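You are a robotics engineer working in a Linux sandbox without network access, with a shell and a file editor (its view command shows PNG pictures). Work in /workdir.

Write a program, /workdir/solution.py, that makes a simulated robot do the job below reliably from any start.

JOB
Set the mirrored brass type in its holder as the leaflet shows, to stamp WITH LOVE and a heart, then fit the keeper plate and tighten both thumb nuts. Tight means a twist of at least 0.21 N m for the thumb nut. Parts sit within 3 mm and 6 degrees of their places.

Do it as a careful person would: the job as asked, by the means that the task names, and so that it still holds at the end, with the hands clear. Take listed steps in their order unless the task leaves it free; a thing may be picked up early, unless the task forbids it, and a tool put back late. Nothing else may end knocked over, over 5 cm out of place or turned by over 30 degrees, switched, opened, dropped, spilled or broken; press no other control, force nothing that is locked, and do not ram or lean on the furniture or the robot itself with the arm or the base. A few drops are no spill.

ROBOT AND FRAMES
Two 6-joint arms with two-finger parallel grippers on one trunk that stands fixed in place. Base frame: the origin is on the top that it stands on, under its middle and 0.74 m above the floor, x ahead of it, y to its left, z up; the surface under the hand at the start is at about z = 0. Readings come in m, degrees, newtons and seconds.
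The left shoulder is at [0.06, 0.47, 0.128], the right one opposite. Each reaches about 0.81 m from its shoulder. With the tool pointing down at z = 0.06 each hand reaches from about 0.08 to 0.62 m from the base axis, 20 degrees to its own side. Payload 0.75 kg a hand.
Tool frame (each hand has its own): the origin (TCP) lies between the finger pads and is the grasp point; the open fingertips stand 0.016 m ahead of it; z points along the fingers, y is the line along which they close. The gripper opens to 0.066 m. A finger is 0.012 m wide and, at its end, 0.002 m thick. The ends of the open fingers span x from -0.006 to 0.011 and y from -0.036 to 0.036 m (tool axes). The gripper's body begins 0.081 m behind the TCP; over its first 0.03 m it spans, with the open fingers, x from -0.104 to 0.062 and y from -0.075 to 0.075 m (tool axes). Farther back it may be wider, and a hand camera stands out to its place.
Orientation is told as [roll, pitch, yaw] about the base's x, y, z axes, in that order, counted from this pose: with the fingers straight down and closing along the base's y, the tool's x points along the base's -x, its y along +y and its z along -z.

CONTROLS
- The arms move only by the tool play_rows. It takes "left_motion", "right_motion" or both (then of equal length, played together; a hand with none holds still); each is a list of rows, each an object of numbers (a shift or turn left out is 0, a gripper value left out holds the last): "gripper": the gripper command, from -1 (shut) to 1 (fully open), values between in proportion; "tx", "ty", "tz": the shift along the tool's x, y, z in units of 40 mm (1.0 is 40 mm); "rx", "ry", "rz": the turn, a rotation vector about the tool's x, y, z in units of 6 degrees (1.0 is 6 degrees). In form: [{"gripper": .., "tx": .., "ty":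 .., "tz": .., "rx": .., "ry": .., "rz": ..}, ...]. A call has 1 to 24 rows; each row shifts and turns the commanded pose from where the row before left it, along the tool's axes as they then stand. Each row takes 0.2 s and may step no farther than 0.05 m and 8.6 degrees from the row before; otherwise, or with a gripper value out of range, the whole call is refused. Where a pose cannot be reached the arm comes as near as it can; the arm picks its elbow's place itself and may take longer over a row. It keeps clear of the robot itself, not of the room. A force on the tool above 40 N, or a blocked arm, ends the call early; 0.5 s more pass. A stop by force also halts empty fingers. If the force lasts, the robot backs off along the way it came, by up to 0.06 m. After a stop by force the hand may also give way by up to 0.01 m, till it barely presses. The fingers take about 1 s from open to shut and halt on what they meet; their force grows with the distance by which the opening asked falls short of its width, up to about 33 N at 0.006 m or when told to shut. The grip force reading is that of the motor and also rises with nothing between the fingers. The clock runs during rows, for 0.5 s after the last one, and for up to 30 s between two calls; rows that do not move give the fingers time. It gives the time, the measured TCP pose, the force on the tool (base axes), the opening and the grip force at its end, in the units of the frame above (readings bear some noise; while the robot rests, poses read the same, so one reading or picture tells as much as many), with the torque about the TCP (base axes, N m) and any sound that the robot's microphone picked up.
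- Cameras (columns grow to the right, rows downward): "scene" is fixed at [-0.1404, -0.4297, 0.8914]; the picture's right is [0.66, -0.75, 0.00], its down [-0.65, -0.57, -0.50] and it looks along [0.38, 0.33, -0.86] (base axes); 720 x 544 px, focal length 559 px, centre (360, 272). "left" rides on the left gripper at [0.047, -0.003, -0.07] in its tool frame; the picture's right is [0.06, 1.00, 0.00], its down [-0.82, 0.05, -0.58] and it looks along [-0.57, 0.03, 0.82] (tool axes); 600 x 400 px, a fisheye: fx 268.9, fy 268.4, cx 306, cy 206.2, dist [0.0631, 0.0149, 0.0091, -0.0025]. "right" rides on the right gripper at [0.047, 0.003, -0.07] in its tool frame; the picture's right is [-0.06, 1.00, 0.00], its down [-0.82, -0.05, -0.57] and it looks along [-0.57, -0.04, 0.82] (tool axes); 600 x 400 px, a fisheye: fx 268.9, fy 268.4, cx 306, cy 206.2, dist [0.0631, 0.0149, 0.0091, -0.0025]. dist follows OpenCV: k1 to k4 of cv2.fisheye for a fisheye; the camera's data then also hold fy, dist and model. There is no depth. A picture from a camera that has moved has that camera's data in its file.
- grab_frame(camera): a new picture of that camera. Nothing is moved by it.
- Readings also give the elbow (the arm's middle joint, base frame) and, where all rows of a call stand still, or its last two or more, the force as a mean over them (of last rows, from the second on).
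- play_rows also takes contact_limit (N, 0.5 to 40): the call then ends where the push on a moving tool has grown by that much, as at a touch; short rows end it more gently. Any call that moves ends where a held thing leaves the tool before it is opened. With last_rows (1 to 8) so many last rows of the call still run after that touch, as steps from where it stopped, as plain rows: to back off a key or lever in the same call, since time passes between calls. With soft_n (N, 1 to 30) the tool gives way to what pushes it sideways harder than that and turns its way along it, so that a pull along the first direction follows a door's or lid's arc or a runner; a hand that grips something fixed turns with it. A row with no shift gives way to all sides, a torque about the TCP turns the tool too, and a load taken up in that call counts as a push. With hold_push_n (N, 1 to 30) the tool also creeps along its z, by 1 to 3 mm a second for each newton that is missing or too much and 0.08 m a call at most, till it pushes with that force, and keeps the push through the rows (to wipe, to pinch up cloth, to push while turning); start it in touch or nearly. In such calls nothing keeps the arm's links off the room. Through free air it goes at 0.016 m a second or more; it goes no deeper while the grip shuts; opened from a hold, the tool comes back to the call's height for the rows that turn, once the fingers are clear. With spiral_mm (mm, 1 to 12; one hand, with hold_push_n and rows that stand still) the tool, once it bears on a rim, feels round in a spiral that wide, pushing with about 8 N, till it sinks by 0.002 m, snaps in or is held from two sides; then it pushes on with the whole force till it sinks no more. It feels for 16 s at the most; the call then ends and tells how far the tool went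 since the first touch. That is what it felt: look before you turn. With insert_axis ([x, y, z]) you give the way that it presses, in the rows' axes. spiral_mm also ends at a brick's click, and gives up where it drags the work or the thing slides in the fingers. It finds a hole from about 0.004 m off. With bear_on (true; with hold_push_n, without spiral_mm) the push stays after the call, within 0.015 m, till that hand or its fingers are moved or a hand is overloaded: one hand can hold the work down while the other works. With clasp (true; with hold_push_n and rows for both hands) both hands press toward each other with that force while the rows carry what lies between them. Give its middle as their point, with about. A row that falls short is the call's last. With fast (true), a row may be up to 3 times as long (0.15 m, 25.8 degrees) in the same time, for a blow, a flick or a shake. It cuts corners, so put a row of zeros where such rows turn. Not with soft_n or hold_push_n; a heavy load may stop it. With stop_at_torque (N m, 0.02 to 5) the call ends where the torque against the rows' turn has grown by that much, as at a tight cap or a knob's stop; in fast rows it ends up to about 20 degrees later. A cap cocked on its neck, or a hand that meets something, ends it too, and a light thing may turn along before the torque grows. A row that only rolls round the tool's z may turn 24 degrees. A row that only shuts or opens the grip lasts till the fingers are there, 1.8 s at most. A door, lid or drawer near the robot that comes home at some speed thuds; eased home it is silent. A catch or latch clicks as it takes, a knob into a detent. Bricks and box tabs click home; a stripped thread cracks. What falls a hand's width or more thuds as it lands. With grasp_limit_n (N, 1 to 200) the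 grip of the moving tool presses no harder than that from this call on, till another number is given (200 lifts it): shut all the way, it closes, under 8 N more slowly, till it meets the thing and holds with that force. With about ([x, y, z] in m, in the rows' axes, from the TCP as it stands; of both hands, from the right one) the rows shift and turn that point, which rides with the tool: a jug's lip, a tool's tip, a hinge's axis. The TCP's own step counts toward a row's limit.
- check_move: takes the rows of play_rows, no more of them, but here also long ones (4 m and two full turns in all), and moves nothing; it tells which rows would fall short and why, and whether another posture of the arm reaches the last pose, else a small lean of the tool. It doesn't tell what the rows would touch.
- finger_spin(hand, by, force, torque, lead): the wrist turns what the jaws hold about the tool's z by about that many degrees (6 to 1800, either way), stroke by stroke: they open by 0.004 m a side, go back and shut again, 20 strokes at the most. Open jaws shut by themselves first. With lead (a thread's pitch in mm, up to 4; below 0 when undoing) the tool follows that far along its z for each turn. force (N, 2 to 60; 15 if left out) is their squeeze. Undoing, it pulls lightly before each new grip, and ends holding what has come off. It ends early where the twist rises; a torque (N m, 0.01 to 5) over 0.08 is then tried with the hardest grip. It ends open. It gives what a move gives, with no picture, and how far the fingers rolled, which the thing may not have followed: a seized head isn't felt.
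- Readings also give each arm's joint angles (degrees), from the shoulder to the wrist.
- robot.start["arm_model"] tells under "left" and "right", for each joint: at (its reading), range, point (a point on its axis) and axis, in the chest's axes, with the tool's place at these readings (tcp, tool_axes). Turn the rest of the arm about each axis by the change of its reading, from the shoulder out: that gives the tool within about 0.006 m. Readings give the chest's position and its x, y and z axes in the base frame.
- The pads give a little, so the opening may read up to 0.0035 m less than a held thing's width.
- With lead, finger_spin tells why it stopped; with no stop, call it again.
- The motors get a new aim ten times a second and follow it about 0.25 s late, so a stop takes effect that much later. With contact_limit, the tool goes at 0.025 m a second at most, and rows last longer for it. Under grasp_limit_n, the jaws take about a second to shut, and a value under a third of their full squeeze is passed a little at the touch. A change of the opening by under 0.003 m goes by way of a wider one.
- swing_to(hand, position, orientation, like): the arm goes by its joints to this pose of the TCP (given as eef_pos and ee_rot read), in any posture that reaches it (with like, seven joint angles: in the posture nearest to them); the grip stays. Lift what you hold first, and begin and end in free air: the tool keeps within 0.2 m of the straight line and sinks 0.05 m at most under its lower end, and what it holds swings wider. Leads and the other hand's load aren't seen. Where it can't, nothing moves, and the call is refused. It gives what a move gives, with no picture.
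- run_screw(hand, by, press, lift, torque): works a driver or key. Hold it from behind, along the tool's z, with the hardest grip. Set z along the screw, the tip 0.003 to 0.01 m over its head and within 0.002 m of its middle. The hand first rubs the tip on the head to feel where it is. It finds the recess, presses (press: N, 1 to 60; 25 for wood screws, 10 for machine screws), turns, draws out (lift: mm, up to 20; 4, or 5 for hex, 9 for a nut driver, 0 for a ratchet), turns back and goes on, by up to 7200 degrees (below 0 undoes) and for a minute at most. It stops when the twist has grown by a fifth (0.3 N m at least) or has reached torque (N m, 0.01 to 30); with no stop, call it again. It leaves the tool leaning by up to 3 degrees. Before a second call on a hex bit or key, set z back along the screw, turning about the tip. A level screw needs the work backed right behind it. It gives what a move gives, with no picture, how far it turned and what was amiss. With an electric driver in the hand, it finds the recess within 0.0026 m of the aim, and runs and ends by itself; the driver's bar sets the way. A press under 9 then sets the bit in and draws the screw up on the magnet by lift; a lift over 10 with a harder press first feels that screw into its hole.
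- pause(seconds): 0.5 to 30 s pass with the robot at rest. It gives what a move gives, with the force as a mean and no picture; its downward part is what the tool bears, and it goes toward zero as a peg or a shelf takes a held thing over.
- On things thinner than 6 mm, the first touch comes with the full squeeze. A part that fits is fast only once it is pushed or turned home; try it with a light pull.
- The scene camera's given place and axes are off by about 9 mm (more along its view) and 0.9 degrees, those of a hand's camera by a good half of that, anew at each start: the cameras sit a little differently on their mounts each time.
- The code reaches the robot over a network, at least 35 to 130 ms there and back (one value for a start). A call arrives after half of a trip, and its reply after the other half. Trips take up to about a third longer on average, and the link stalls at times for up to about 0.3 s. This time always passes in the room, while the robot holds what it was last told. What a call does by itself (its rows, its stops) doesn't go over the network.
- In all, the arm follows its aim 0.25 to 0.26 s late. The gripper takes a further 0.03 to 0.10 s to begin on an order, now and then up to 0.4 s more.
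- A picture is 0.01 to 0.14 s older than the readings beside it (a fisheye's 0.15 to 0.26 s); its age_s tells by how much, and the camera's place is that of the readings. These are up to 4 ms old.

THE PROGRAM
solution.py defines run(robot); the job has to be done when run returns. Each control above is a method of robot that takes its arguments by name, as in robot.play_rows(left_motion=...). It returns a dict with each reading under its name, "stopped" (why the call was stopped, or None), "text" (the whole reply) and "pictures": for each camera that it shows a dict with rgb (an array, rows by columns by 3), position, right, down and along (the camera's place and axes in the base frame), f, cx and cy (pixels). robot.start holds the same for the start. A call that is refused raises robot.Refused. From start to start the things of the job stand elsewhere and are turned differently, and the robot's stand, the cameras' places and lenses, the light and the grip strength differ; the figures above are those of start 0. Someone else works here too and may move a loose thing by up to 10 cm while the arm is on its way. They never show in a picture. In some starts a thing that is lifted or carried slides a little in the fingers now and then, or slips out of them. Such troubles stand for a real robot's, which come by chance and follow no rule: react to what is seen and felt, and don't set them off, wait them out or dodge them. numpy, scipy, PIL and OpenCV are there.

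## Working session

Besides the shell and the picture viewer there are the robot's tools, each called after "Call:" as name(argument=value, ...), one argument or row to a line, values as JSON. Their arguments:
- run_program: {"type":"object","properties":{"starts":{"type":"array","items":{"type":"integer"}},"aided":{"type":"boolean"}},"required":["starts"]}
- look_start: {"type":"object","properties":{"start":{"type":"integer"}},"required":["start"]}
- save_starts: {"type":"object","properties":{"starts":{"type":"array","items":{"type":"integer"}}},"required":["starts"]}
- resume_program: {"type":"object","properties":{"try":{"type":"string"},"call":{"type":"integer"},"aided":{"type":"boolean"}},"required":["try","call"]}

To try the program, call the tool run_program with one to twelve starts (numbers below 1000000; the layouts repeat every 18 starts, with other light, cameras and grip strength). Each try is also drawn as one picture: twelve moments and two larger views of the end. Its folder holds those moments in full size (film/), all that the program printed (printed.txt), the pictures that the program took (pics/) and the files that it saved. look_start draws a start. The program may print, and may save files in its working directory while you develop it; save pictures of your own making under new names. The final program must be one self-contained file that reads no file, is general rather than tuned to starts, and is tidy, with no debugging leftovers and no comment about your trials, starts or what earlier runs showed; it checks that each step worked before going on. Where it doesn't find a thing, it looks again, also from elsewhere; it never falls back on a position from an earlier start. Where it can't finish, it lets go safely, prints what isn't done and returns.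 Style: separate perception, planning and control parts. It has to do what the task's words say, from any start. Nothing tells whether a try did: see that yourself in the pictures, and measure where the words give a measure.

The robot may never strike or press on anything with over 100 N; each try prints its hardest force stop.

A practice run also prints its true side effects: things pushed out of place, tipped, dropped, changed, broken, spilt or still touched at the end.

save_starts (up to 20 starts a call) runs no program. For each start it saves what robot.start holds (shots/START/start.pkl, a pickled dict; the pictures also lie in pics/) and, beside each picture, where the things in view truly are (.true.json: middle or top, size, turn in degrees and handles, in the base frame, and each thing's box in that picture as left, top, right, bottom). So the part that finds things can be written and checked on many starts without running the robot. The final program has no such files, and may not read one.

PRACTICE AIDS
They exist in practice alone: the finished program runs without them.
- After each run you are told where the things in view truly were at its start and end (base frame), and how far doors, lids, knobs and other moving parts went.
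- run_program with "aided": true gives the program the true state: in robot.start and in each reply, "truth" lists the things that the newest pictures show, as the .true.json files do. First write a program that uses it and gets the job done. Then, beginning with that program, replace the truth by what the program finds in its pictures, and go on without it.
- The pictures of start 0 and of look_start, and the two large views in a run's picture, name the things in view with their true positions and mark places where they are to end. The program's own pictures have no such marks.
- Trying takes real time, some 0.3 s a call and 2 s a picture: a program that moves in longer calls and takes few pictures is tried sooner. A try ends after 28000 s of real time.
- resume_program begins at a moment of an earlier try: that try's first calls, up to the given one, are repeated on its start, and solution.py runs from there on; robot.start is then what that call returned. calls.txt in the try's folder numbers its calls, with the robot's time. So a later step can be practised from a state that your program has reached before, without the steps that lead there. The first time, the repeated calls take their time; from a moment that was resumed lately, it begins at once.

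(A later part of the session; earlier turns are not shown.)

```bash
cd /workdir; cat src/n_skills.py
```

```text
# ======================================================================================
# Control: handling things
# ======================================================================================

# Places (for the left hand), yaw, pitch and roll from which each hand looks over the table.
SURVEY = [((0.30, 0.32, 0.20), 0, 10, 0), ((0.35, 0.26, 0.16), 0, 0, 0), ((0.33, 0.08, 0.16), 0, 0, 0),
          ((0.21, 0.07, 0.15), 0, 10, 0), ((0.17, 0.24, 0.20), 0, 15, 0), ((0.26, 0.27, 0.16), 90, 0, 0),
          ((0.23, 0.04, 0.11), 90, 0, 0), ((0.26, 0.16, 0.14), -45, 0, 25), ((0.24, 0.10, 0.11), -90, 0, 0),
          ((0.24, 0.17, 0.15), -170, 0, 0), ((0.20, 0.27, 0.17), -90, 0, 0)]
PARKED = (0.24, 0.40, 0.20), 0, 0, 0
GIVE = 1 * MM  # by about this much the opening reads less than the width of what is held


class Missing(Setback):
    """A thing is not where it was thought to be."""

    def __init__(self, thing, message):
        super().__init__(f"the {thing.name or 'block'} {message}")
        self.thing = thing


def station(hand, place, yaw, pitch, roll):
    """A tool pose that is given for the left hand, mirrored for the right one."""
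    return tool_pose(np.array(place) * [1, hand.side, 1], hand.side * yaw * DEG, pitch * DEG,
                     hand.side * roll * DEG)


def survey(rig, lift):
    """Pictures of the whole table; the hands start high or parked, and end parked."""
    def go(hand, view):
        goal = hand.eye.joints(raised(station(hand, *view), lift))
        hand.follow(sweep(hand.eye, [hand.joints, goal], hand.skin), opening=FULL_OPENING, rest=1)

    pictures = []
    go(rig.hands[1], PARKED)
    for hand in rig.hands:
        for view in SURVEY:
            go(hand, view)
            pictures.append(hand.look())
        go(hand, PARKED)
    return pictures


def around(point, reach):
    return [(value - reach, value + reach) for value in point[:2]]


class Handler:
    """Takes things, carries them and puts them down, and keeps the world up to date."""

    def __init__(self, rig, world):
        self.rig, self.hands, self.world = rig, rig.hands, world
        self.origin = None  # the pose from which the last thing was taken

    def park(self, hand):
        target = station(hand, *PARKED)
        if length(hand.tool[:3, 3] - target[:3, 3]) > 30 * MM:
            self.go(hand, target)

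    def go(self, hand, target):
        thing = hand.held and hand.held.thing
        hand.rise()
        route = plan_route(Room(self.world, [thing]), hand, target, hand.skin,
                           0.6 if thing is self.world.keeper else 1.0)
        hand.follow(route, opening=None if thing else FULL_OPENING, rest=1)

    def hover(self, hand, tool):
        """Brings a hand over a tool pose and takes a picture there."""
        for other in self.hands:
            if other is not hand:
                self.park(other)
        target = lifted(tool, hand.skin)
        self.go(hand, target)
        if length(hand.tool[:3, 3] - target[:3, 3]) > 6 * MM:
            hand.move(target, rest=1)
        if length(hand.tool[:3, 3] - target[:3, 3]) > 6 * MM:
            hand.failed.append(tool)
            raise Setback(f"the {hand.name} arm fell short")
        return hand.look()

    def look_at(self, point, count, distance, aim=0.25):
        views = plan_views(Room(self.world), self.hands, point, count, distance, aim)
        return [self.hover(hand, tool) for hand, tool in sorted(views, key=lambda view: view[0].side)]

    def approach(self, move):
        """Measures a thing from over it; gives the Move that fits what was seen, or None."""
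        thing = move.grip.thing
        tool = thing.pose @ move.grip.tool
        picture = self.hover(move.hand, tool)
        confirmed, thing.confirmed = thing.confirmed, False
        if not self.world.examine(thing, picture) and not confirmed:
            move.hand.failed.append(tool)
            raise Missing(thing, "is not where it was")
        self.world.examine_around(thing, picture)
        return Planner(self.world, self.hands, thing, []).renew(move, tool)

    def grasp(self, move):
        """Comes down on a thing from over it and shuts the fingers on it."""
        hand, grip, thing = move.hand, move.grip, move.grip.thing
        tool = thing.pose @ grip.tool
        hand.failed.append(tool)
        hand.move(lifted(tool, hand.skin), opening=move.opening, rest=1)
        if move.opening < grip.width + 12 * MM:
            top = apply(thing.pose, thing.shape.corners())[..., 2].max()
            over = raised(tool, top + 8 * MM - apply(tool, FINGER)[:, 2].min())
            hand.move(over)
            if abs(step_between(over, hand.tool)[1]) > 0.7 * MM:
                hand.move(over)
        hand.move(tool, touch=True)
        log('pick', thing.name, hand.name, f'ease {move.ease:.2f} open {move.opening*1e3:.0f} lean {tilt_of(-tool[:3,2])/DEG:.0f} err', step_between(tool, hand.tool)/([MM]*3+[DEG]*3))
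        if hand.tool[2, 3] > tool[2, 3] + 2 * MM:
            hand.move(tool, touch=True)
        if hand.tool[2, 3] > tool[2, 3] + 5.5 * MM:
            raise Setback(f"the {hand.name} hand does not get down to the {thing.name or 'block'}")
        reached = inverse(thing.pose) @ hand.tool
        hand.grip(0)
        log('  width', f'{(hand.opening-grip.width)*1e3:.1f}', hand.read('gripper_force'))
        if abs(hand.opening + GIVE - grip.width) > (1.4 if thing.shape in (LETTER, BLANK) else 3) * MM:
            hand.grip(move.opening)
            raise Missing(thing, "is not between the fingers")
        x, _, z = step_between(grip.tool, reached)[:3]
        hand.held = Grip(thing, grip.tool @ shift(x, 0, z), grip.width, grip.square, 0)
        hand.failed.pop()

    def pick(self, move):
        self.grasp(move)
        self.origin = move.grip.thing.pose
        self.world.forget(move.grip.thing)
        move.hand.rise()
        self.check_hold(move.hand)

    def check_hold(self, hand):
        thing = hand.held.thing
        thing.pose = hand.carried
        if hand.opening < hand.held.width - GIVE - 5 * MM:
            hand.held = None
            raise Missing(thing, "has slipped out")

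    def measure_held(self, hand, picture):
        """Measures how the held thing sits in the fingers; false if it is not seen there."""
        self.check_hold(hand)
        thing = hand.held.thing
        seen = examine_held(thing, picture)
        log('  held', seen, step_between(hand.held.tool, inverse(thing.pose) @ hand.tool)/([MM]*3+[DEG]*3))
        hand.held.tool = inverse(thing.pose) @ hand.tool
        return seen

    def bring(self, hand, where):
        """Carries the held thing over a pose and measures it there."""
        picture = self.hover(hand, where @ hand.held.tool)
        self.measure_held(hand, picture)
        return picture

    def let_go(self, hand, where):
        """Opens the fingers on a thing that has come to rest at a pose, and goes up."""
        grip = hand.held
        hand.grip(grip.width + RELEASE)
        hand.held, grip.thing.pose, grip.thing.views = None, where, []
        hand.rise()

    def put_down(self, hand, where):
        thing = hand.held.thing
        self.bring(hand, where)
        hand.carry(raised(where, 20 * MM), raised(where, 4 * MM))
        hand.carry(raised(where, -1 * MM), step=3 * MM, touch=True)
        if hand.carried[2, 3] > where[2, 3] + 1.5 * MM:
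            hand.carry(raised(where, -2 * MM), step=3 * MM, touch=True)
        log('put', thing.name, where[:3, 3]/MM, step_between(where, hand.carried)/([MM]*3+[DEG]*3))
        if hand.carried[2, 3] > where[2, 3] + 7 * MM:
            hand.failed.append(where @ hand.held.tool)
            raise Setback(f"something is in the way of the {thing.name or 'block'}")
        if thing is not self.world.keeper:
            self.world.loose.append(thing)
        self.let_go(hand, where)


def slanted(seat, side, edge, height, angle):
    """The keeper tipped about one long edge of its window, which is so many millimetres aside and up."""
    return (shift(side * edge * MM, 0, RAIL_TOP + height * MM) @ pose(rot_y(side * angle * DEG))
            @ shift(-side * WINDOW_HALF, 0, -RAIL_TOP) @ seat)


class Fitter(Handler):
    """Fits things to the holder. Seats are poses in its frame; offsets from them are in millimetres."""

    # The keeper dips one edge of its window beside the row, lines the blocks up with it and levels out.
    COMB = (12.5, 32, 28), (12.5, 20, 28), (7, 19.5, 28), (7, 19.3, 14), (7.3, 19, 0)
    SPARE = np.array([0, 0.6])  # a block is set a little to the left, as the next one may push it back
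    NUT_SPOTS = [(radius * math.cos(turn * 144 * DEG), radius * math.sin(turn * 144 * DEG))
                 for radius, turns in ((0, 3), (1.2, 5), (0, 1), (2.3, 5)) for turn in range(turns)]
    NUT_OPENING = 38 * MM
    FLAT = 45 * DEG  # from one of the nut's eight flats to the next
    TIGHT = 0.29  # N m; this leaves the 0.21 N m wanted after the wrist's friction and the noise of the reading

    def __init__(self, rig, world):
        super().__init__(rig, world)
        self.row_checks = 0  # how often a check of the row is still to be tried
        self.nut_misses = 0  # how often a nut has missed the stud since one went on

    def offset(self, hand, seat):
        return ((inverse(self.world.holder.pose) @ hand.carried)[:3, 3] - seat[:3, 3]) / MM

    def steer(self, hand, seat, *offsets, **options):
        """Carries the held thing through offsets from its seat; gives the offset that it reaches."""
        hand.carry(*(self.world.holder.pose @ shift(*np.array(offset) * MM) @ seat for offset in offsets), **options)
        log('   steer', np.array(offsets[-1]), self.offset(hand, seat), step_between(self.world.holder.pose @ seat, hand.carried)[3:] / DEG, hand.read('contact_force')[2])
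        return self.offset(hand, seat)

    def line_up(self, hand, seat, offset, within):
        for slack in 1, 1, 1, 1.4, 2, 2.4:
            if (np.abs(self.steer(hand, seat, offset, step=6 * MM) - offset) < slack * np.array(within)).all():
                return
        hand.failed.append(self.world.holder.pose @ seat @ hand.held.tool)
        raise Setback(f"the {hand.name} arm does not get the {hand.held.thing.name} into line")

    def thread_on(self, hand, seat, spots, above, below):
        """Lowers the held thing at one spot after another till it goes down; gives that spot or None."""
        for spot in spots:
            if self.steer(hand, seat, (*spot, above), (*spot, below), step=3 * MM, touch=True)[2] < below + 3:
                return spot
        return None

    def find_holder(self):
        if not self.world.anchor_holder(self.look_at(self.world.holder.middle, 3, 0.17)):
            raise Missing(self.world.holder, "is not where it was")

    def present_block(self, hand, seat):
        """Carries the held block over a seat, and measures both it and the holder."""
        for again in False, True:
            if again:
                self.find_holder()
            picture = self.bring(hand, self.world.holder.pose @ seat)
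            if self.world.examine_holder(picture, [hand.held.thing], wary=not again):
                return picture
        raise Missing(self.world.holder, "is not where it was")

    def misread(self, hand, picture):
        """Reads the letter of the held block once more; true if it clearly is not as was thought."""
        block = hand.held.thing
        seen = copy.copy(block)
        lead = self.world.name_block(seen, [picture])
        facing = seen.pose[:3, 0] @ block.pose[:3, 0]
        log('  in hand', seen.name, round(lead, 2), round(facing, 2))
        if lead < 0.5 or seen.name == block.name and (facing > 0.7 or block.name in SYMMETRIC):
            return False
        change = inverse(block.pose) @ seen.pose
        block.name, block.pose, block.sure, self.origin = seen.name, seen.pose, False, self.origin @ change
        hand.held.tool = inverse(change) @ hand.held.tool
        return True

    def shift_home(self, hand, seat, lift):
        """Shifts a block that is held in the slot to its seat, lifted by so much, and lets it go."""
        aim = self.SPARE
        for within in 0.5, 0.6, 0.8, 1.0, 1.3:
            reached = self.steer(hand, seat, (*aim, lift), (*aim, -1), step=2 * MM, touch=True)[:2]
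            if (np.abs(reached - self.SPARE) < (2 * within, within)).all():
                break
            aim = aim - 0.4 * (reached - self.SPARE)
        self.let_go(hand, self.world.holder.pose @ shift(*reached * MM, 0) @ seat)

    def set_block(self, hand, seat):
        world, block = self.world, hand.held.thing
        picture = self.present_block(hand, shift(0, 8 * MM, 0) @ seat)
        if self.misread(hand, picture):
            raise Setback("the block in the hand is another, or turned another way, than it seemed")
        world.examine_row(picture, world.row[-1:])
        taken = world.seat(world.row[-1])[1, 3] + BLOCK_HALF if world.row else -SLOT_HALF
        least, most = (np.array([taken + BLOCK_HALF, SLOT_HALF - BLOCK_HALF]) - seat[1, 3]) / MM
        aside = min(least + 3, most - 1.5)
        self.row_checks = 2
        self.line_up(hand, seat, (0, least + 4, 40), (1.8, 1.6, 3))
        if self.steer(hand, seat, (0, least + 4, 22), (0, aside, 12), step=8 * MM)[2] > 18:
            raise Setback(f"something is in the way of the {block.name}")
        spots = [(x, aside + y) for x, y in ((0, 0), (0, 0), (1, 0), (-1, 0), (0, -1), (2, -1), (-2, -1), (0, -2))]
        if self.thread_on(hand, seat, spots, 11.5, 2.3) is None:
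            raise Setback(f"the {block.name} does not go into the slot")
        world.row.append(block)
        self.shift_home(hand, seat, 3.5)
        picture = hand.look()
        world.examine_holder(picture)
        unseen = world.examine_row(picture, world.row)
        log('  row', [b.name for b in unseen], *[f"{b.name}:{(world.seat(b)[:2,3]-slot_pose(i)[:2,3])*1e3}{(heading(world.seat(b)[:3,0])/DEG+90)%180-90:.0f}" for i, b in enumerate(world.row)])
        if len(world.row) < len(ROW) and not set(unseen) & set(world.row[-2:]) and abs(world.miss(block)) < 3 * MM:
            self.row_checks = 0

    def stands(self, block):
        """Looks from close by whether a block of the row stands where it is thought to."""
        pictures = self.look_at(block.middle, 2, 0.14)
        if block.shape is BLANK:
            return self.world.refit(block, pictures, (4, 2.5), 4 * MM)
        return any(not self.world.examine_row(picture, [block]) for picture in pictures)

    def measure_row(self):
        """Gives how far the letters miss their places. Blocks that are far off or have fallen count as loose."""
        world = self.world
        pictures = self.look_at(apply(world.holder.pose, (SLOT_FLOOR + GLYPH_TOP) * UP), 2, 0.14, 0.45)
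        if not world.anchor_holder(pictures):
            self.find_holder()
        misses = world.row_misses(pictures)
        for block in world.row[::-1]:
            if world.fitted or (block in misses or self.stands(block)) and abs(world.miss(block)) < 6 * MM:
                break
            log('  POPPED', block.name)
            misses.pop(block, None)
            world.loose.append(world.row.pop())
        if len(world.row) < len(ROW):
            world.take_stock(pictures, around(world.holder.middle, 0.09))
            log('  strays', [(t.name, np.round(apply(inverse(world.holder.pose), t.middle) * 1e3).astype(int).tolist(), round(tilt_of(t.pose[:3, 2]) / DEG)) for t in world.strays])
        return misses

    def even_row(self):
        """Checks the row; blocks that have been pushed along the slot are shifted back."""
        world = self.world
        for _ in range(3):
            misses = self.measure_row()
            worst = max(misses.values(), key=abs, default=0)
            if abs(worst) < 2.1 * MM or len(world.row) < len(ROW) and world.strays:
                return
            # The block that stands first in the way back takes the others along.
            block = (max if worst > 0 else min)((b for b in misses if misses[b] * np.sign(worst) > 1.3 * MM),
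                                                key=world.row.index)
            moves = Planner(world, self.hands, block, []).moves(block.pose, True)
            if not moves:
                break
            hand = moves[0].hand
            picture = self.hover(hand, block.pose @ moves[0].grip.tool)
            world.examine_holder(picture)
            world.examine_row(picture, [block])
            try:
                self.grasp(moves[0])
            except Missing:
                continue
            turn = pose(rot_z(0 if world.seat(block)[0, 0] > 0 else 180 * DEG))
            self.shift_home(hand, slot_pose(world.row.index(block)) @ turn, 0.5)
        print("The row could not be made even.")

    def find_keeper(self):
        if not self.world.examine_keeper(self.look_at(self.world.keeper.middle, 2, 0.17)):
            raise Missing(self.world.keeper, "is not where it was")

    def fit_keeper(self, hand, seat):
        world, self.row_checks = self.world, 2
        along = (world.seat(world.row[0])[1, 3] + world.seat(world.row[-1])[1, 3]) / 2 / MM
        room = Room(world, [world.keeper])
        side = max((1, -1), key=lambda side: room.ease(
            hand.eye, world.holder.pose @ slanted(seat, side, *self.COMB[1]) @ hand.held.tool))
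        for attempt, nudge in enumerate((0, 0, 1.2, -1.2, 0, 2.2, -2.2)):
            before = hand.held.tool
            pictures = [self.bring(hand, world.holder.pose @ shift(55 * MM, 0, 0) @ seat)]
            if abs(hand.held.tool[1, 2]) > math.sin(8 * DEG):
                break
            pictures.append(self.hover(hand, world.holder.pose @ raised(seat, 42 * MM) @ hand.held.tool))
            unseen = world.examine_row(pictures[0], world.examine_row(pictures[1], world.row))
            log('  row', [b.name for b in unseen], *[f"{b.name}:{(world.seat(b)[:2,3]-slot_pose(i)[:2,3])*1e3}" for i, b in enumerate(world.row)])
            if len(unseen) > 7:
                raise Missing(world.holder, "is not where it was")
            # An end of the keeper that was held up by the row has to go farther out.
            tipped = rotation_vector(seat @ before @ inverse(seat @ hand.held.tool))[0]
            log('  keeper', attempt, side, along, tipped / DEG)
            along += 1.3 * np.sign(tipped) if attempt and abs(tipped) > 1.2 * DEG else 0
            stages = [shift(0, (along + nudge) * MM, 0) @ slanted(seat, side, *stage) for stage in self.COMB]
            hand.carry(world.holder.pose @ raised(stages[0], 8 * MM))
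            self.line_up(hand, stages[0], (0, 0, 0), (1.5, 1.2, 2))
            hand.carry(*(world.holder.pose @ stage for stage in stages[1:]), step=3 * MM, touch=True)
            log('  combed', self.offset(hand, seat), hand.read('contact_force')[2])
            spots = [(x, y + (along + nudge) / 2) for x, y in ((0, 0), (1, 0), (-1, 0), (0, 1.2), (0, -1.2))]
            spot = self.thread_on(hand, seat, spots, 19, 11) if self.offset(hand, seat)[2] < 21.3 else None
            # The fingertips meet the rails before the keeper does.
            if spot and any(self.steer(hand, seat, (*spot, 1), step=3 * MM, touch=True)[2] < height
                            for height in (4, 7)):
                world.fitted.append(world.keeper)
                self.let_go(hand, world.holder.pose @ seat)
                return
        raise Setback("the keeper does not go over the row and the studs")

    def present_nut(self, hand, seat):
        """Holds the nut beside a stud, so that the camera sees both, and measures them."""
        world = self.world
        for again in False, True:
            if again:
                self.find_holder()
            picture = self.hover(hand, world.holder.pose @ seat @ hand.held.tool @ shift(-18 * MM, 0, 0))
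            if not self.measure_held(hand, picture) or tilt_of(-hand.held.tool[:3, 2]) > 20 * DEG:
                raise Setback("the nut sits askew in the fingers")
            if world.examine_stud(picture.without([hand.held.thing]), seat):
                return
        raise Setback("the stud is not to be seen")

    def start_nut(self, hand, seat):
        """Puts the held nut on a stud. It is measured at each try, as a miss may tip it in the fingers."""
        world, nut = self.world, hand.held.thing
        for _ in range(10):
            spot = self.NUT_SPOTS[self.nut_misses % len(self.NUT_SPOTS)]
            self.present_nut(hand, seat)
            self.line_up(hand, seat, (*spot, 4), (0.7, 0.7, 2))
            down = self.steer(hand, seat, (*spot, -5.5), step=3 * MM, touch=True)[2] < -2.5
            if down and self.measure_held(hand, hand.look()):
                miss = step_between(world.holder.pose @ seat, nut.pose)
                log('  sits', (inverse(world.holder.pose) @ nut.pose)[:3, 3] / MM - seat[:3, 3] / MM, miss[3:] / DEG, step_between(world.holder.pose @ seat @ hand.held.tool, nut.pose @ hand.held.tool)[:2] / MM, self.nut_misses)
                if length(miss[:2]) < 3.5 * MM and miss[2] < -2.5 * MM and length(miss[3:5]) < 8 * DEG:
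                    world.fitted.append(nut)
                    world.travel[nut], self.nut_misses = THREAD_LENGTH, 0
                    return self.let_go(hand, world.holder.pose @ seat)
            self.nut_misses += 1
        raise Setback("the nut does not go onto the stud")

    def inspect_nut(self, nut):
        """Looks from several sides at how a nut lies."""
        pictures = self.look_at(nut.middle, 3, 0.13)
        found, merit = search_nut(pictures, nut.middle, self.world.ground)
        log('  inspect', round(merit, 2), found and found.middle / MM, found and round(tilt_of(found.pose[:3, 2]) / DEG))
        if merit < 0.6:
            raise Missing(nut, "is not where it was")
        nut.pose, nut.sure = found.pose, True
        self.world.add_nut(nut)

    def find_nut(self, hand, nut, wrist):
        """Measures a nut from over its stud; false if it is not seen to sit square."""
        for again in False, True:
            if again:
                self.find_holder()
            if self.world.examine_nut(self.hover(hand, over_nut(hand.eye, self.world.on_stud(nut), wrist)), nut):
                return True
        return False

    def pinch_nut(self, hand, nut, aside=0.0):
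        """Shuts the fingers on a nut on its stud, with the wrist as it stands."""
        tool = over_nut(hand.eye, nut.pose, hand.joints[5]) @ shift(-aside, 0, 0)
        for _ in range(2):
            if length(hand.tool[:3, 3] - tool[:3, 3]) > 1.5 * MM:
                hand.move(tool, opening=self.NUT_OPENING, touch=True)
        hand.grip(0)
        log('  pinch', step_between(tool, hand.tool)[:3] / MM, round(hand.opening / MM, 1))
        width = hand.opening
        if abs(width - 25.5 * MM) > 3.5 * MM:
            hand.grip(self.NUT_OPENING)
            raise Missing(nut, "is not on its stud") if width < 10 * MM else Setback("the fingers miss the nut")

    def stroke(self, hand, nut, wrist):
        """Turns a nut till the wrist has an angle, slowly where it may come home; true if it gets firm."""
        self.pinch_nut(hand, nut)
        start = hand.joints[5]
        if wrist < start:
            firm = hand.roll(wrist - start, 12 * DEG)
        elif self.world.travel[nut] > THREAD * ((wrist - start) / (360 * DEG) + 0.7):
            firm = hand.roll(wrist - start, 20 * DEG, torque=0.2)
        else:
            firm = hand.roll(wrist - start, 4 * DEG, torque=0.1)
        self.world.run_down(nut, hand.joints[5] - start)
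        log('  stroke', firm, round((hand.joints[5] - start) / DEG), round(hand.twist, 2), round(hand.opening / MM, 1), round(self.world.travel[nut] / MM, 1))
        hand.grip(self.NUT_OPENING)
        return firm

    def wind_back(self, hand, wrist):
        """Rolls the open hand back to about this angle, so that it again faces two of the nut's flats."""
        flats = math.floor((hand.joints[5] - wrist) / self.FLAT + 0.2)
        if flats > 0:
            hand.roll(-flats * self.FLAT)

    def back_off(self, hand, nut, first, last):
        """Turns a nut backward till it leaves the thread, so that it can settle square on it."""
        turns = (THREAD_LENGTH - self.world.travel[nut]) / THREAD
        for _ in range(1 + math.ceil(turns * 360 * DEG / (last - first))):
            hand.roll(last - hand.joints[5])
            self.stroke(hand, nut, first)

    def pull_tight(self, hand, nut):
        """Turns a nut bit by bit with the middle of the pads; true once it has twice withstood enough."""
        self.pinch_nut(hand, nut, PAD[0, 3])
        twists = []
        while len(twists) < 20 and sum(twist > self.TIGHT for twist in twists) < 2 and hand.opening > 23 * MM:
            hand.roll(2.5 * DEG, rest=2)
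            twists.append(hand.twist)
        log('  pulled', np.array(twists), hand.opening / MM)
        hand.grip(self.NUT_OPENING)
        return sum(twist > self.TIGHT for twist in twists) >= 2

    def tighten(self, nut):
        """Runs a nut down stroke by stroke and pulls it tight."""
        world = self.world
        hand, first, last = plan_strokes(Room(world, world.fitted), self.hands, world.on_stud(nut))
        log('  strokes', hand.name, round(first / DEG), round(last / DEG))
        if not self.find_nut(hand, nut, first) and world.travel[nut] > THREAD_LENGTH / 2:
            self.inspect_nut(nut)
            if nut not in world.fitted:
                raise Setback("the nut does not sit on its stud")
            self.find_nut(hand, nut, first)
            self.back_off(hand, nut, first, last)
            self.find_nut(hand, nut, first)
        turns = max(world.travel[nut], 0) / THREAD + 2
        for _ in range(math.ceil(turns * 360 * DEG / (last - first))):
            self.wind_back(hand, first)
            if self.stroke(hand, nut, last):
                self.wind_back(hand, first)
                self.find_nut(hand, nut, hand.joints[5])
                if self.pull_tight(hand, nut):
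                    break
        else:
            self.inspect_nut(nut)
            raise Setback("the nut does not get tight")
        if world.travel[nut] > THREAD_LENGTH / 2:
            self.back_off(hand, nut, first, last)
            raise Setback("the nut jams above the keeper")
        world.tight.append(nut)
```

```bash
cd /workdir; cat src/e_things.py
```

```text
# ======================================================================================
# Perception: blocks, nuts and the leaflet
# ======================================================================================

ON_TABLE = stiffness([6 * MM] * 2, 0.1 * MM, [0.1 * DEG] * 2, 10 * DEG)
LOOSELY = stiffness([5 * MM] * 2, 1.5 * MM, [6 * DEG] * 3)


class Thing:
    """A movable thing. A block's name is None till its letter has been read."""

    def __init__(self, shape, where, name=None):
        self.shape, self.pose, self.name = shape, where, name
        self.views = []  # pictures that show it where it now is
        self.sure = False  # whether it has been told from close by
        self.confirmed = False  # whether a search has just found it where a single look had missed it

    @property
    def middle(self):
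        return apply(self.pose, (0, 0, self.shape.height / 2))

    @property
    def standing(self):
        return tilt_of(self.pose[:3, 2]) < (7 if self.shape is NUT else 20) * DEG


def trust_about(where, trust, frame=None):
    """Carries an information matrix from a frame (by default the world's axes) to a thing."""
    change = adjoint(pose(where[:3, :3]) if frame is None else inverse(frame) @ where)
    return change.T @ trust @ change


def rest_poses(shape):
    """Poses in which a block rests with its middle over the origin.

    It may stand, stand on its head, lie flat or lie on its edge.
    """
    lean = math.atan2(FOOT_HALF - SHANK_HALF, shape.height - FOOT_TOP)
    poses = []
    for turn in np.eye(3), rot_x(180 * DEG), rot_z(90 * DEG) @ rot_x(90 * DEG), rot_y(90 * DEG + lean):
        middle, corners = turn[:, 2] * shape.height / 2, shape.corners() @ turn.T
        poses.append(pose(turn, (-middle[0], -middle[1], -corners[..., 2].min())))
    return poses


def brass_vote(colours):
    """From -1 to 1; glare tells nothing."""
    vote = np.clip((yellowness(colours) - 0.36) / 0.14, -1, 1)
    return np.where(colours[..., 1] > 248, np.maximum(vote, 0), vote)


class Patch:
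    """A square cut from a picture round a point, with cells of a fixed size at that point."""

    CELL = 1.2 * MM

    def __init__(self, picture, centre, half):
        self.picture, self.size = picture, 2 * round(half / self.CELL) + 1
        self.scale = picture.lens.focal[0] * self.CELL / length(centre - picture.camera[:3, 3])
        self.corner = picture.project(centre) - self.scale * (self.size // 2)
        self.indices = np.stack(np.meshgrid(*[np.arange(self.size)] * 2), -1)

    def cells(self, points):
        return (self.picture.project(points) - self.corner) / self.scale

    def draw(self, guesses, grow):
        """The silhouette of each guess (shape, pose): 1 on brass and 2 on a black top."""
        canvases = np.zeros((len(guesses), self.size, self.size), np.uint8)
        boxes = {shape: shape.corners(grow) for shape in (LETTER, BLANK)}
        corners = self.cells(np.array([apply(where, boxes[shape]) for shape, where in guesses]))
        corners = np.round(corners * 16).astype(np.int32)
        for canvas, (foot, shank), (shape, where) in zip(canvases, corners, guesses):
            for group in foot, shank:
                cv2.fillConvexPoly(canvas, cv2.convexHull(group), 1, shift=4)
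            if shape.black_top and (self.picture.camera[:3, 3] - where[:3, 3]) @ where[:3, 2] > shape.height:
                cv2.fillConvexPoly(canvas, shank[[1, 3, 7, 5]], 2, shift=4)
        return canvases

    def votes(self, others):
        """Votes for brass and for a letter's face; where other blocks are, nothing is told."""
        pixels = self.corner + self.scale * self.indices
        colours = self.picture.sample(pixels)
        yellow, light = yellowness(colours), colours.mean(-1)
        dark = np.minimum((0.5 - light / self.picture.light) / 0.12, (0.65 - yellow) / 0.15)
        dark = np.minimum(dark, -green_vote(colours))
        pale = np.minimum((0.2 - np.abs(yellow - 0.35)) / 0.06, 0.6)
        shown = self.picture.shows(pixels)
        if others:
            shown &= ~self.draw([(other.shape, other.pose) for other in others], 0.3 * MM).any(0)
        return [np.float32(vote * shown) for vote in (brass_vote(colours), np.clip(np.maximum(dark, pale), -1, 1))]


def cover_scores(picture, guesses, offsets, others):
    """How well each guess (shape, pose), shifted by each offset, covers a block in the picture.

    The score is the area in square millimetres that agrees, less the area that does not and
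    less the brass just outside the silhouette. A black top counts only along with brass.
    """
    centre = np.mean([apply(where, (0, 0, shape.height / 2)) for shape, where in guesses], 0)
    inner, outer = Patch(picture, centre, 26 * MM), Patch(picture, centre, 48 * MM)
    brass, face = outer.votes(others)
    places = inner.indices.reshape(-1, 2) + (outer.cells(centre + offsets) - inner.size // 2)[:, None]
    brass, face = (cv2.remap(v, places.astype(np.float32), None, cv2.INTER_LINEAR) for v in (brass, face))
    drawn = inner.draw(guesses, -0.5 * MM)
    ring = np.array([cv2.dilate(d, np.ones((5, 5), np.uint8)) for d in drawn]) * (drawn == 0) > 0
    body, top, beyond = (mask.reshape(len(guesses), -1).astype(np.float32) @ votes.T for mask, votes in
                         ((drawn == 1, brass), (drawn == 2, face), (ring, np.maximum(brass, 0))))
    return (body + np.minimum(top, 3 * np.maximum(body, 0)) - 1.5 * beyond) * (Patch.CELL / MM) ** 2


def best_views(pictures, point, count):
    """The nearest pictures that show the surroundings of a point, from as many sides as may be."""
    around = point + np.vstack([np.eye(3), -np.eye(3)]) * 12 * MM
    views = [p for p in pictures if p.shows(p.project(around)).sum() >= 5]
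    chosen = []
    while views and len(chosen) < count:
        def merit(picture):
            ray = picture.camera[:3, 3] - point
            alike = max((unit(ray) @ unit(c.camera[:3, 3] - point) for c in chosen), default=0)
            return length(ray) * (1 + max(alike, 0) ** 8)
        chosen.append(min(views, key=merit))
        views.remove(chosen[-1])
    return chosen


def mark_rim(picture, points, normals, where, reach, cue):
    """Seeks a flat rim that is given by points and their outward normals."""
    pixels = picture.project(apply(where, points))
    along = picture.project(apply(where, points + 1e-4 * cross(UP, normals))) - pixels
    keep = picture.shows(pixels) & ((picture.camera[:3, 3] - where[:3, 3]) @ where[:3, 2] > 0)
    return Marks(picture, points[keep], pixels[keep], unit(along[keep])[:, ::-1] * [-1, 1], reach, cue)


def mark_glyph(picture, name, where, reach):
    return mark_rim(picture, GLYPHS[name].points, GLYPHS[name].normals, where, reach,
                    lambda colours: -0.1 * brightness(colours))


def fit_glyph(pictures, block):
    """Moves a standing block onto its letter alone; gives the share of the rim that fits."""
    block.pose, share = fit_edges(lambda where, reach: [mark_glyph(p, block.name, where, reach) for p in pictures],
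                                  block.pose, (2.5, 2), trust_about(block.pose, ON_TABLE))
    return share


def fit_block(pictures, block, reaches, trust):
    """Moves a block onto its edges and its letter; gives the share of the edges that fit."""
    def mark(where, reach):
        marks = []
        for picture in pictures:
            points, pixels, normals, outer = block.shape.outline(picture, where, True)
            facing = unit(picture.camera[:3, 3] - block.middle) @ where[:3, 2]
            if block.name in GLYPHS and reach <= 3 and facing > 0.6:
                outer &= points[:, 2] < block.shape.height - 0.1 * MM
                marks.append(mark_glyph(picture, block.name, where, reach))
            marks.append(Marks(picture, points[outer], pixels[outer], normals[outer], reach, block.shape.cue))
        return marks

    block.pose, share = fit_edges(mark, block.pose, reaches, trust)
    return share


def read_letter(pictures, where, quarters=(0, 1, 2, 3), names=GLYPHS):
    """Likeness of a block's face to each letter, and the block's pose if it were that letter."""
    steps = np.arange(-20, 21) * Glyph.CELL
    face = np.stack(np.broadcast_arrays(steps[:, None], steps[None], GLYPH_TOP), -1)
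    best = {name: (-1.0, where) for name in names}
    for quarter, nudge in itertools.product(quarters, (-7, 0, 7)):
        turned = where @ pose(rot_z((90 * quarter + nudge) * DEG))
        scores, total = dict.fromkeys(names, 0), 0
        for picture in pictures:
            ray = apply(inverse(turned), picture.camera[:3, 3]) - face[20, 20]
            # Only the part of the letter's plane behind which the black plate is seen counts.
            middle = 16 + np.clip(ray[:2] / ray[2], -1, 1) * (GLYPH_TOP - LETTER.height) / Glyph.CELL
            (top, left), (bottom, right) = np.clip(np.round([middle - (15, 14), middle + (16, 15)]), 0, 33).astype(int)
            light = picture.sample(picture.project(apply(turned, face[top:bottom + 8, left:right + 8]))).mean(-1)
            weight = (unit(ray)[2] / length(ray)) ** 3
            total += weight
            for name in names:
                scores[name] += weight * cv2.matchTemplate(light, GLYPHS[name].image[top:bottom, left:right],
                                                           cv2.TM_CCOEFF_NORMED)
        for name in names:
            if scores[name].max() / total > best[name][0]:
                offset = (np.array(np.unravel_index(scores[name].argmax(), (9, 9))) - 4) * Glyph.CELL
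                best[name] = float(scores[name].max() / total), turned @ shift(*offset, 0)
    return best


def alike(first, second):
    """Whether two poses of a block are nearly the same, but for half a turn about its length."""
    step = inverse(first) @ second
    return length(step[:3, 3]) < 8 * MM and step[2, 2] > 0.9 and abs(step[0, 0]) > 0.9


def search_block(pictures, seed, ground, others):
    """The block that best explains the brass round a seed, and the mean area that it explains."""
    views = best_views(pictures, seed, 5)
    if not views:
        return None, 0.0
    others = [other for other in others if length(other.middle - seed) < 90 * MM]
    places = ground_grid((-12 * MM, 13 * MM), (-12 * MM, 13 * MM), 0, 2 * MM).reshape(-1, 3) + seed
    places[:, 2] = ground(places)
    origin = places[len(places) // 2]
    guesses = [(shape, pose(rot_z(yaw * DEG), origin) @ rest)
               for shape in (LETTER, BLANK) for kind, rest in enumerate(rest_poses(shape))
               for yaw in range(0, 360 if kind > 1 else 180, 15)]
    scores = sum(cover_scores(view, guesses, places - origin, others) for view in views)
    best, found, shares = scores.max(1), [], []
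    for index in np.argsort(-best):
        shape, where = guesses[index]
        if len(found) == 5 or found and best[index] < 0.7 * best.max():
            break
        where = shift(*places[scores[index].argmax()] - origin) @ where
        if not any(b.shape is shape and alike(b.pose, where) for b in found):
            found.append(Thing(shape, where))
            shares.append(fit_block(views, found[-1], (5, 2.5), trust_about(where, ON_TABLE)))
    fitted = [(block.shape, block.pose) for block in found]
    areas = np.mean([cover_scores(view, fitted, np.zeros((1, 3)), others) for view in views], 0)[:, 0]
    choice = np.argmax(areas * (np.array(shares) + 0.5) * [1 - 0.15 * (b.pose[2, 2] < -0.9) for b in found])
    found[choice].views = views
    return found[choice], float(areas[choice])


def find_blocks(pictures, area, ground, known):
    """Finds the blocks in an area (ranges of x and y) that are not among the known ones."""
    grid = ground_grid(*area, 0, 4 * MM)
    grid[..., 2] = ground(grid) + 9 * MM
    votes, count = 0, 0
    for picture in pictures:
        pixels = picture.project(grid)
        shown = picture.shows(pixels)
        votes = votes + (brass_vote(picture.sample(pixels)) > 0) * shown
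        count = count + shown
    votes = cv2.blur((votes / (count + 0.2)).astype(np.float32), (2, 2))
    seeds = list(grid[votes > 0.5][np.argsort(-votes[votes > 0.5])])
    blocks = []
    while seeds:
        seed = seeds.pop(0)
        if any(box_distance(apply(inverse(b.pose), seed), b.shape.boxes).min() < 6 * MM for b in known + blocks):
            continue
        block, size = search_block(pictures, seed, ground, known + blocks)
        if size > 60:
            blocks.append(block)
        seeds = [s for s in seeds if length(s - seed) > 10 * MM]
    return blocks


def round_edges(picture, where, points, facing):
    """Points on the rims and the flanks (facing 0) of a round thing, with their pixels and their normals."""
    tangents = np.where(facing[:, None] == 0, UP, unit(cross(UP, points)))
    pixels = picture.project(apply(where, points))
    along = unit(picture.project(apply(where, points + 1e-4 * tangents)) - pixels)
    return points, pixels, along[:, ::-1] * [-1, 1]


def nut_edges(picture, where):
    eye = apply(inverse(where), picture.camera[:3, 3])
    grazing = math.acos(min(NUT_RADIUS / length(eye[:2]), 1))
    flanks = [(heading(eye) + side * grazing, NUT_RADIUS, z * MM, 0) for side in (1, -1) for z in (5, 7, 9, 11)]
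    angle, radius, height, facing = np.vstack([NUT_RIMS, flanks]).T
    spokes = np.column_stack([np.cos(angle), np.sin(angle), 0 * angle])
    points = radius[:, None] * spokes + height[:, None] * UP
    sights = unit(eye - points)
    passing = points + sights * (np.maximum(COLLAR_TOP - height, 0) / (np.abs(sights[:, 2]) + 1e-9))[:, None]
    on_side = ((sights * spokes).sum(1) > 0.1) & (radius > NUT_BORE) & (length(passing[:, :2]) > 0.99 * NUT_RADIUS)
    on_face = facing * sights[:, 2] > 0.1
    points -= 0.5 * MM * spokes * (on_side & on_face)[:, None]  # the inner edge of a chamfer shows best
    seen = np.where(facing == 0, np.abs(sights[:, 2]) < 0.85, on_side | on_face)
    return round_edges(picture, where, points[seen], facing[seen])


def stud_edges(picture, where):
    angle, radius, height, facing = STUD_RIMS.T
    angle = angle + heading(apply(inverse(where), picture.camera[:3, 3]))
    points = np.column_stack([radius * np.cos(angle), radius * np.sin(angle), height])
    return round_edges(picture, where, points, facing)


def edge_scores(picture, edges, where, offsets):
    """How much a picture speaks for a round thing at a pose, shifted by each offset."""
    _, pixels, normals = edges(picture, where)
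    pixels = pixels + (picture.project(where[:3, 3] + offsets) - picture.project(where[:3, 3]))[:, None]
    wanted = np.column_stack([normals[:, 0] ** 2 - normals[:, 1] ** 2, 2 * normals[:, 0] * normals[:, 1]])
    found = cv2.remap(picture.grain, pixels.astype(np.float32), None, cv2.INTER_LINEAR)
    return (((found * wanted).sum(-1) - 0.2) * picture.shows(pixels)).sum(1) / 50


def fit_nut(pictures, guesses, offsets, trust, frame=None):
    """Fits the likeliest of some poses, shifted by any offset; gives the best fit and its merit, about 1 if good."""
    def mark(where, reach):
        edges = [(picture, nut_edges(picture, where)) for picture in pictures]
        return [Marks(picture, *(part[picture.shows(parts[1])] for part in parts), reach, None)
                for picture, parts in edges]

    def scores(where, offsets):
        return np.mean([edge_scores(picture, nut_edges, where, offsets) for picture in pictures], 0)

    rough, fits = np.array([scores(where, offsets) for where in guesses]), []
    for index in np.argsort(-rough.max(1))[:6]:
        where = shift(*offsets[rough[index].argmax()]) @ guesses[index]
        where, share = fit_edges(mark, where, (3.5, 2), trust_about(where, trust, frame))
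        fits.append((scores(where, np.zeros((1, 3)))[0], share, where))
    score, share, where = max(fits, key=lambda fit: fit[0] + 0.15 * fit[1])
    return where, score + share


def find_stud(picture, where):
    """The tip of the stud that stands near a pose, or None."""
    offsets = square(7 * MM, 0.2 * MM)
    scores = edge_scores(picture, stud_edges, where, offsets)
    log('  stud', round(float(scores.max()), 2), offsets[scores.argmax()] @ where[:3, :3] / MM)
    return where[:3, 3] + offsets[scores.argmax()] if scores.max() > 0.15 else None


def square(half, cell):
    """Level offsets that fill a square."""
    return ground_grid(*[(-half, half + cell / 2)] * 2, 0, cell).reshape(-1, 3).astype(float)


def nut_rest(tilt, yaw):
    """The pose of a nut that leans so far toward a heading, on the ground with its middle over the origin."""
    turn = rot_z(yaw) @ rot_y(tilt)
    lowest = min(z * math.cos(tilt) - radius * math.sin(tilt) for radius, z in
                 ((COLLAR_RADIUS, 0), (13 * MM, COLLAR_TOP), (13 * MM, NUT.height)))
    return pose(turn, (*-turn[:2, 2] * NUT.height / 2, -lowest))


def flipped(where):
    """The pose of a nut that has been turned over in its place."""
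    return where @ pose(rot_x(180 * DEG), NUT.height * UP)


def search_nut(pictures, seed, ground):
    """The nut round a seed, however it lies, and the merit of its fit."""
    def fit(rests, centre, offsets, trust):
        places = centre + offsets
        places[:, 2] = ground(places)
        origin = places[len(places) // 2]
        return fit_nut(views, [shift(*origin) @ rest for rest in rests], places - origin, trust)

    views = best_views(pictures, seed, 4)
    if len(views) < 2:
        return None, 0.0
    where, _ = fit([nut_rest(tilt, yaw) for tilt in np.arange(0, 181, 18) * DEG
                    for yaw in np.linspace(0, 360 * DEG, 1 + round(17 * math.sin(tilt)), endpoint=False)],
                   seed, square(14 * MM, 2 * MM), LOOSELY)
    where, merit = fit_nut(views, [where, flipped(where)], np.arange(-3, 4)[:, None] * MM * where[:3, 2], LOOSELY)
    # On level ground it stands, lies on its rim or lies upside down.
    nut, tilt = Thing(NUT, where, "nut"), tilt_of(where[:3, 2])
    level = round(tilt / (90 * DEG)) * 90 * DEG
    if abs(tilt - level) < 8 * DEG:
        where, settled = fit([nut_rest(level, heading(where[:3, 2]))], nut.middle, square(2 * MM, 1 * MM), ON_TABLE)
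        nut.pose = where if settled > merit - 0.2 else nut.pose
    return nut, merit


def steel_vote(colours):
    """Positive on what is grey, but lighter than the keeper."""
    return np.minimum(grey_vote(colours), np.clip((colours.mean(-1) - 65) / 15, -1, 1))


def find_nuts(pictures, area, ground, taken):
    """The nuts in an area, the clearest first; taken(points) rules places out."""
    grid = ground_grid(*area, 0, 3 * MM)
    grid[..., 2] = np.maximum(ground(grid) + NUT.height, 15 * MM)
    radii = length(ground_grid((-21 * MM, 22 * MM), (-21 * MM, 22 * MM), 0, 3 * MM))
    disc, ring = radii < 11.5 * MM, (16 * MM < radii) & (radii < 22 * MM)
    scores = cv2.filter2D(vote_map(pictures, grid, steel_vote), -1, (disc / disc.sum() - ring / ring.sum()) / 2)
    scores[taken(grid - 6 * MM * UP)] = 0
    found = []
    for _ in range(6):
        best = np.unravel_index(scores.argmax(), scores.shape)
        if scores[best] < 0.25 or sum(merit > 1.7 for merit, _ in found) == 2:
            break
        nut, merit = search_nut(pictures, grid[best].astype(float), ground)
        log('   seed', grid[best] / MM, round(float(scores[best]), 2), round(merit, 2), nut and nut.middle / MM, nut and round(tilt_of(nut.pose[:3, 2]) / DEG))
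        if nut and scores[best] + merit > 1.2 and not taken(nut.middle[None])[0]:
            found.append((scores[best] + merit, nut))
            scores[length((grid - nut.middle)[..., :2]) < 24 * MM] = 0
        scores[length((grid - grid[best])[..., :2]) < 20 * MM] = 0
    return [nut for _, nut in sorted(found, key=lambda pair: -pair[0])]


def find_leaflet(pictures, board):
    """The pose of the leaflet, which stands behind the board, or None."""
    x, y, _ = board[:3, 3]
    grid = ground_grid((x + 0.05, x + 0.36), (y - 0.42, y + 0.42), 0, 5 * MM)
    _, foot = match_footprint(vote_map(pictures, grid, grey_vote), grid, [box(12, 210, 0, 1, x=12)],
                              np.arange(-15, 16, 2.5) * DEG, (0.1, 0.24), 12 * MM)
    views = [p for p in pictures if p.camera[0, 2] > -0.75 and p.camera[0, 3] > x - 0.2]
    where = foot @ LEAFLET_LEAN
    trust = trust_about(where, stiffness([15 * MM] * 2, 0.5 * MM, 0.2 * DEG, [3 * DEG] * 2))
    where, share = fit_shape(views, LEAFLET, where, (20, 10, 5, 3), trust)
    return where if share > 0.3 else None
```

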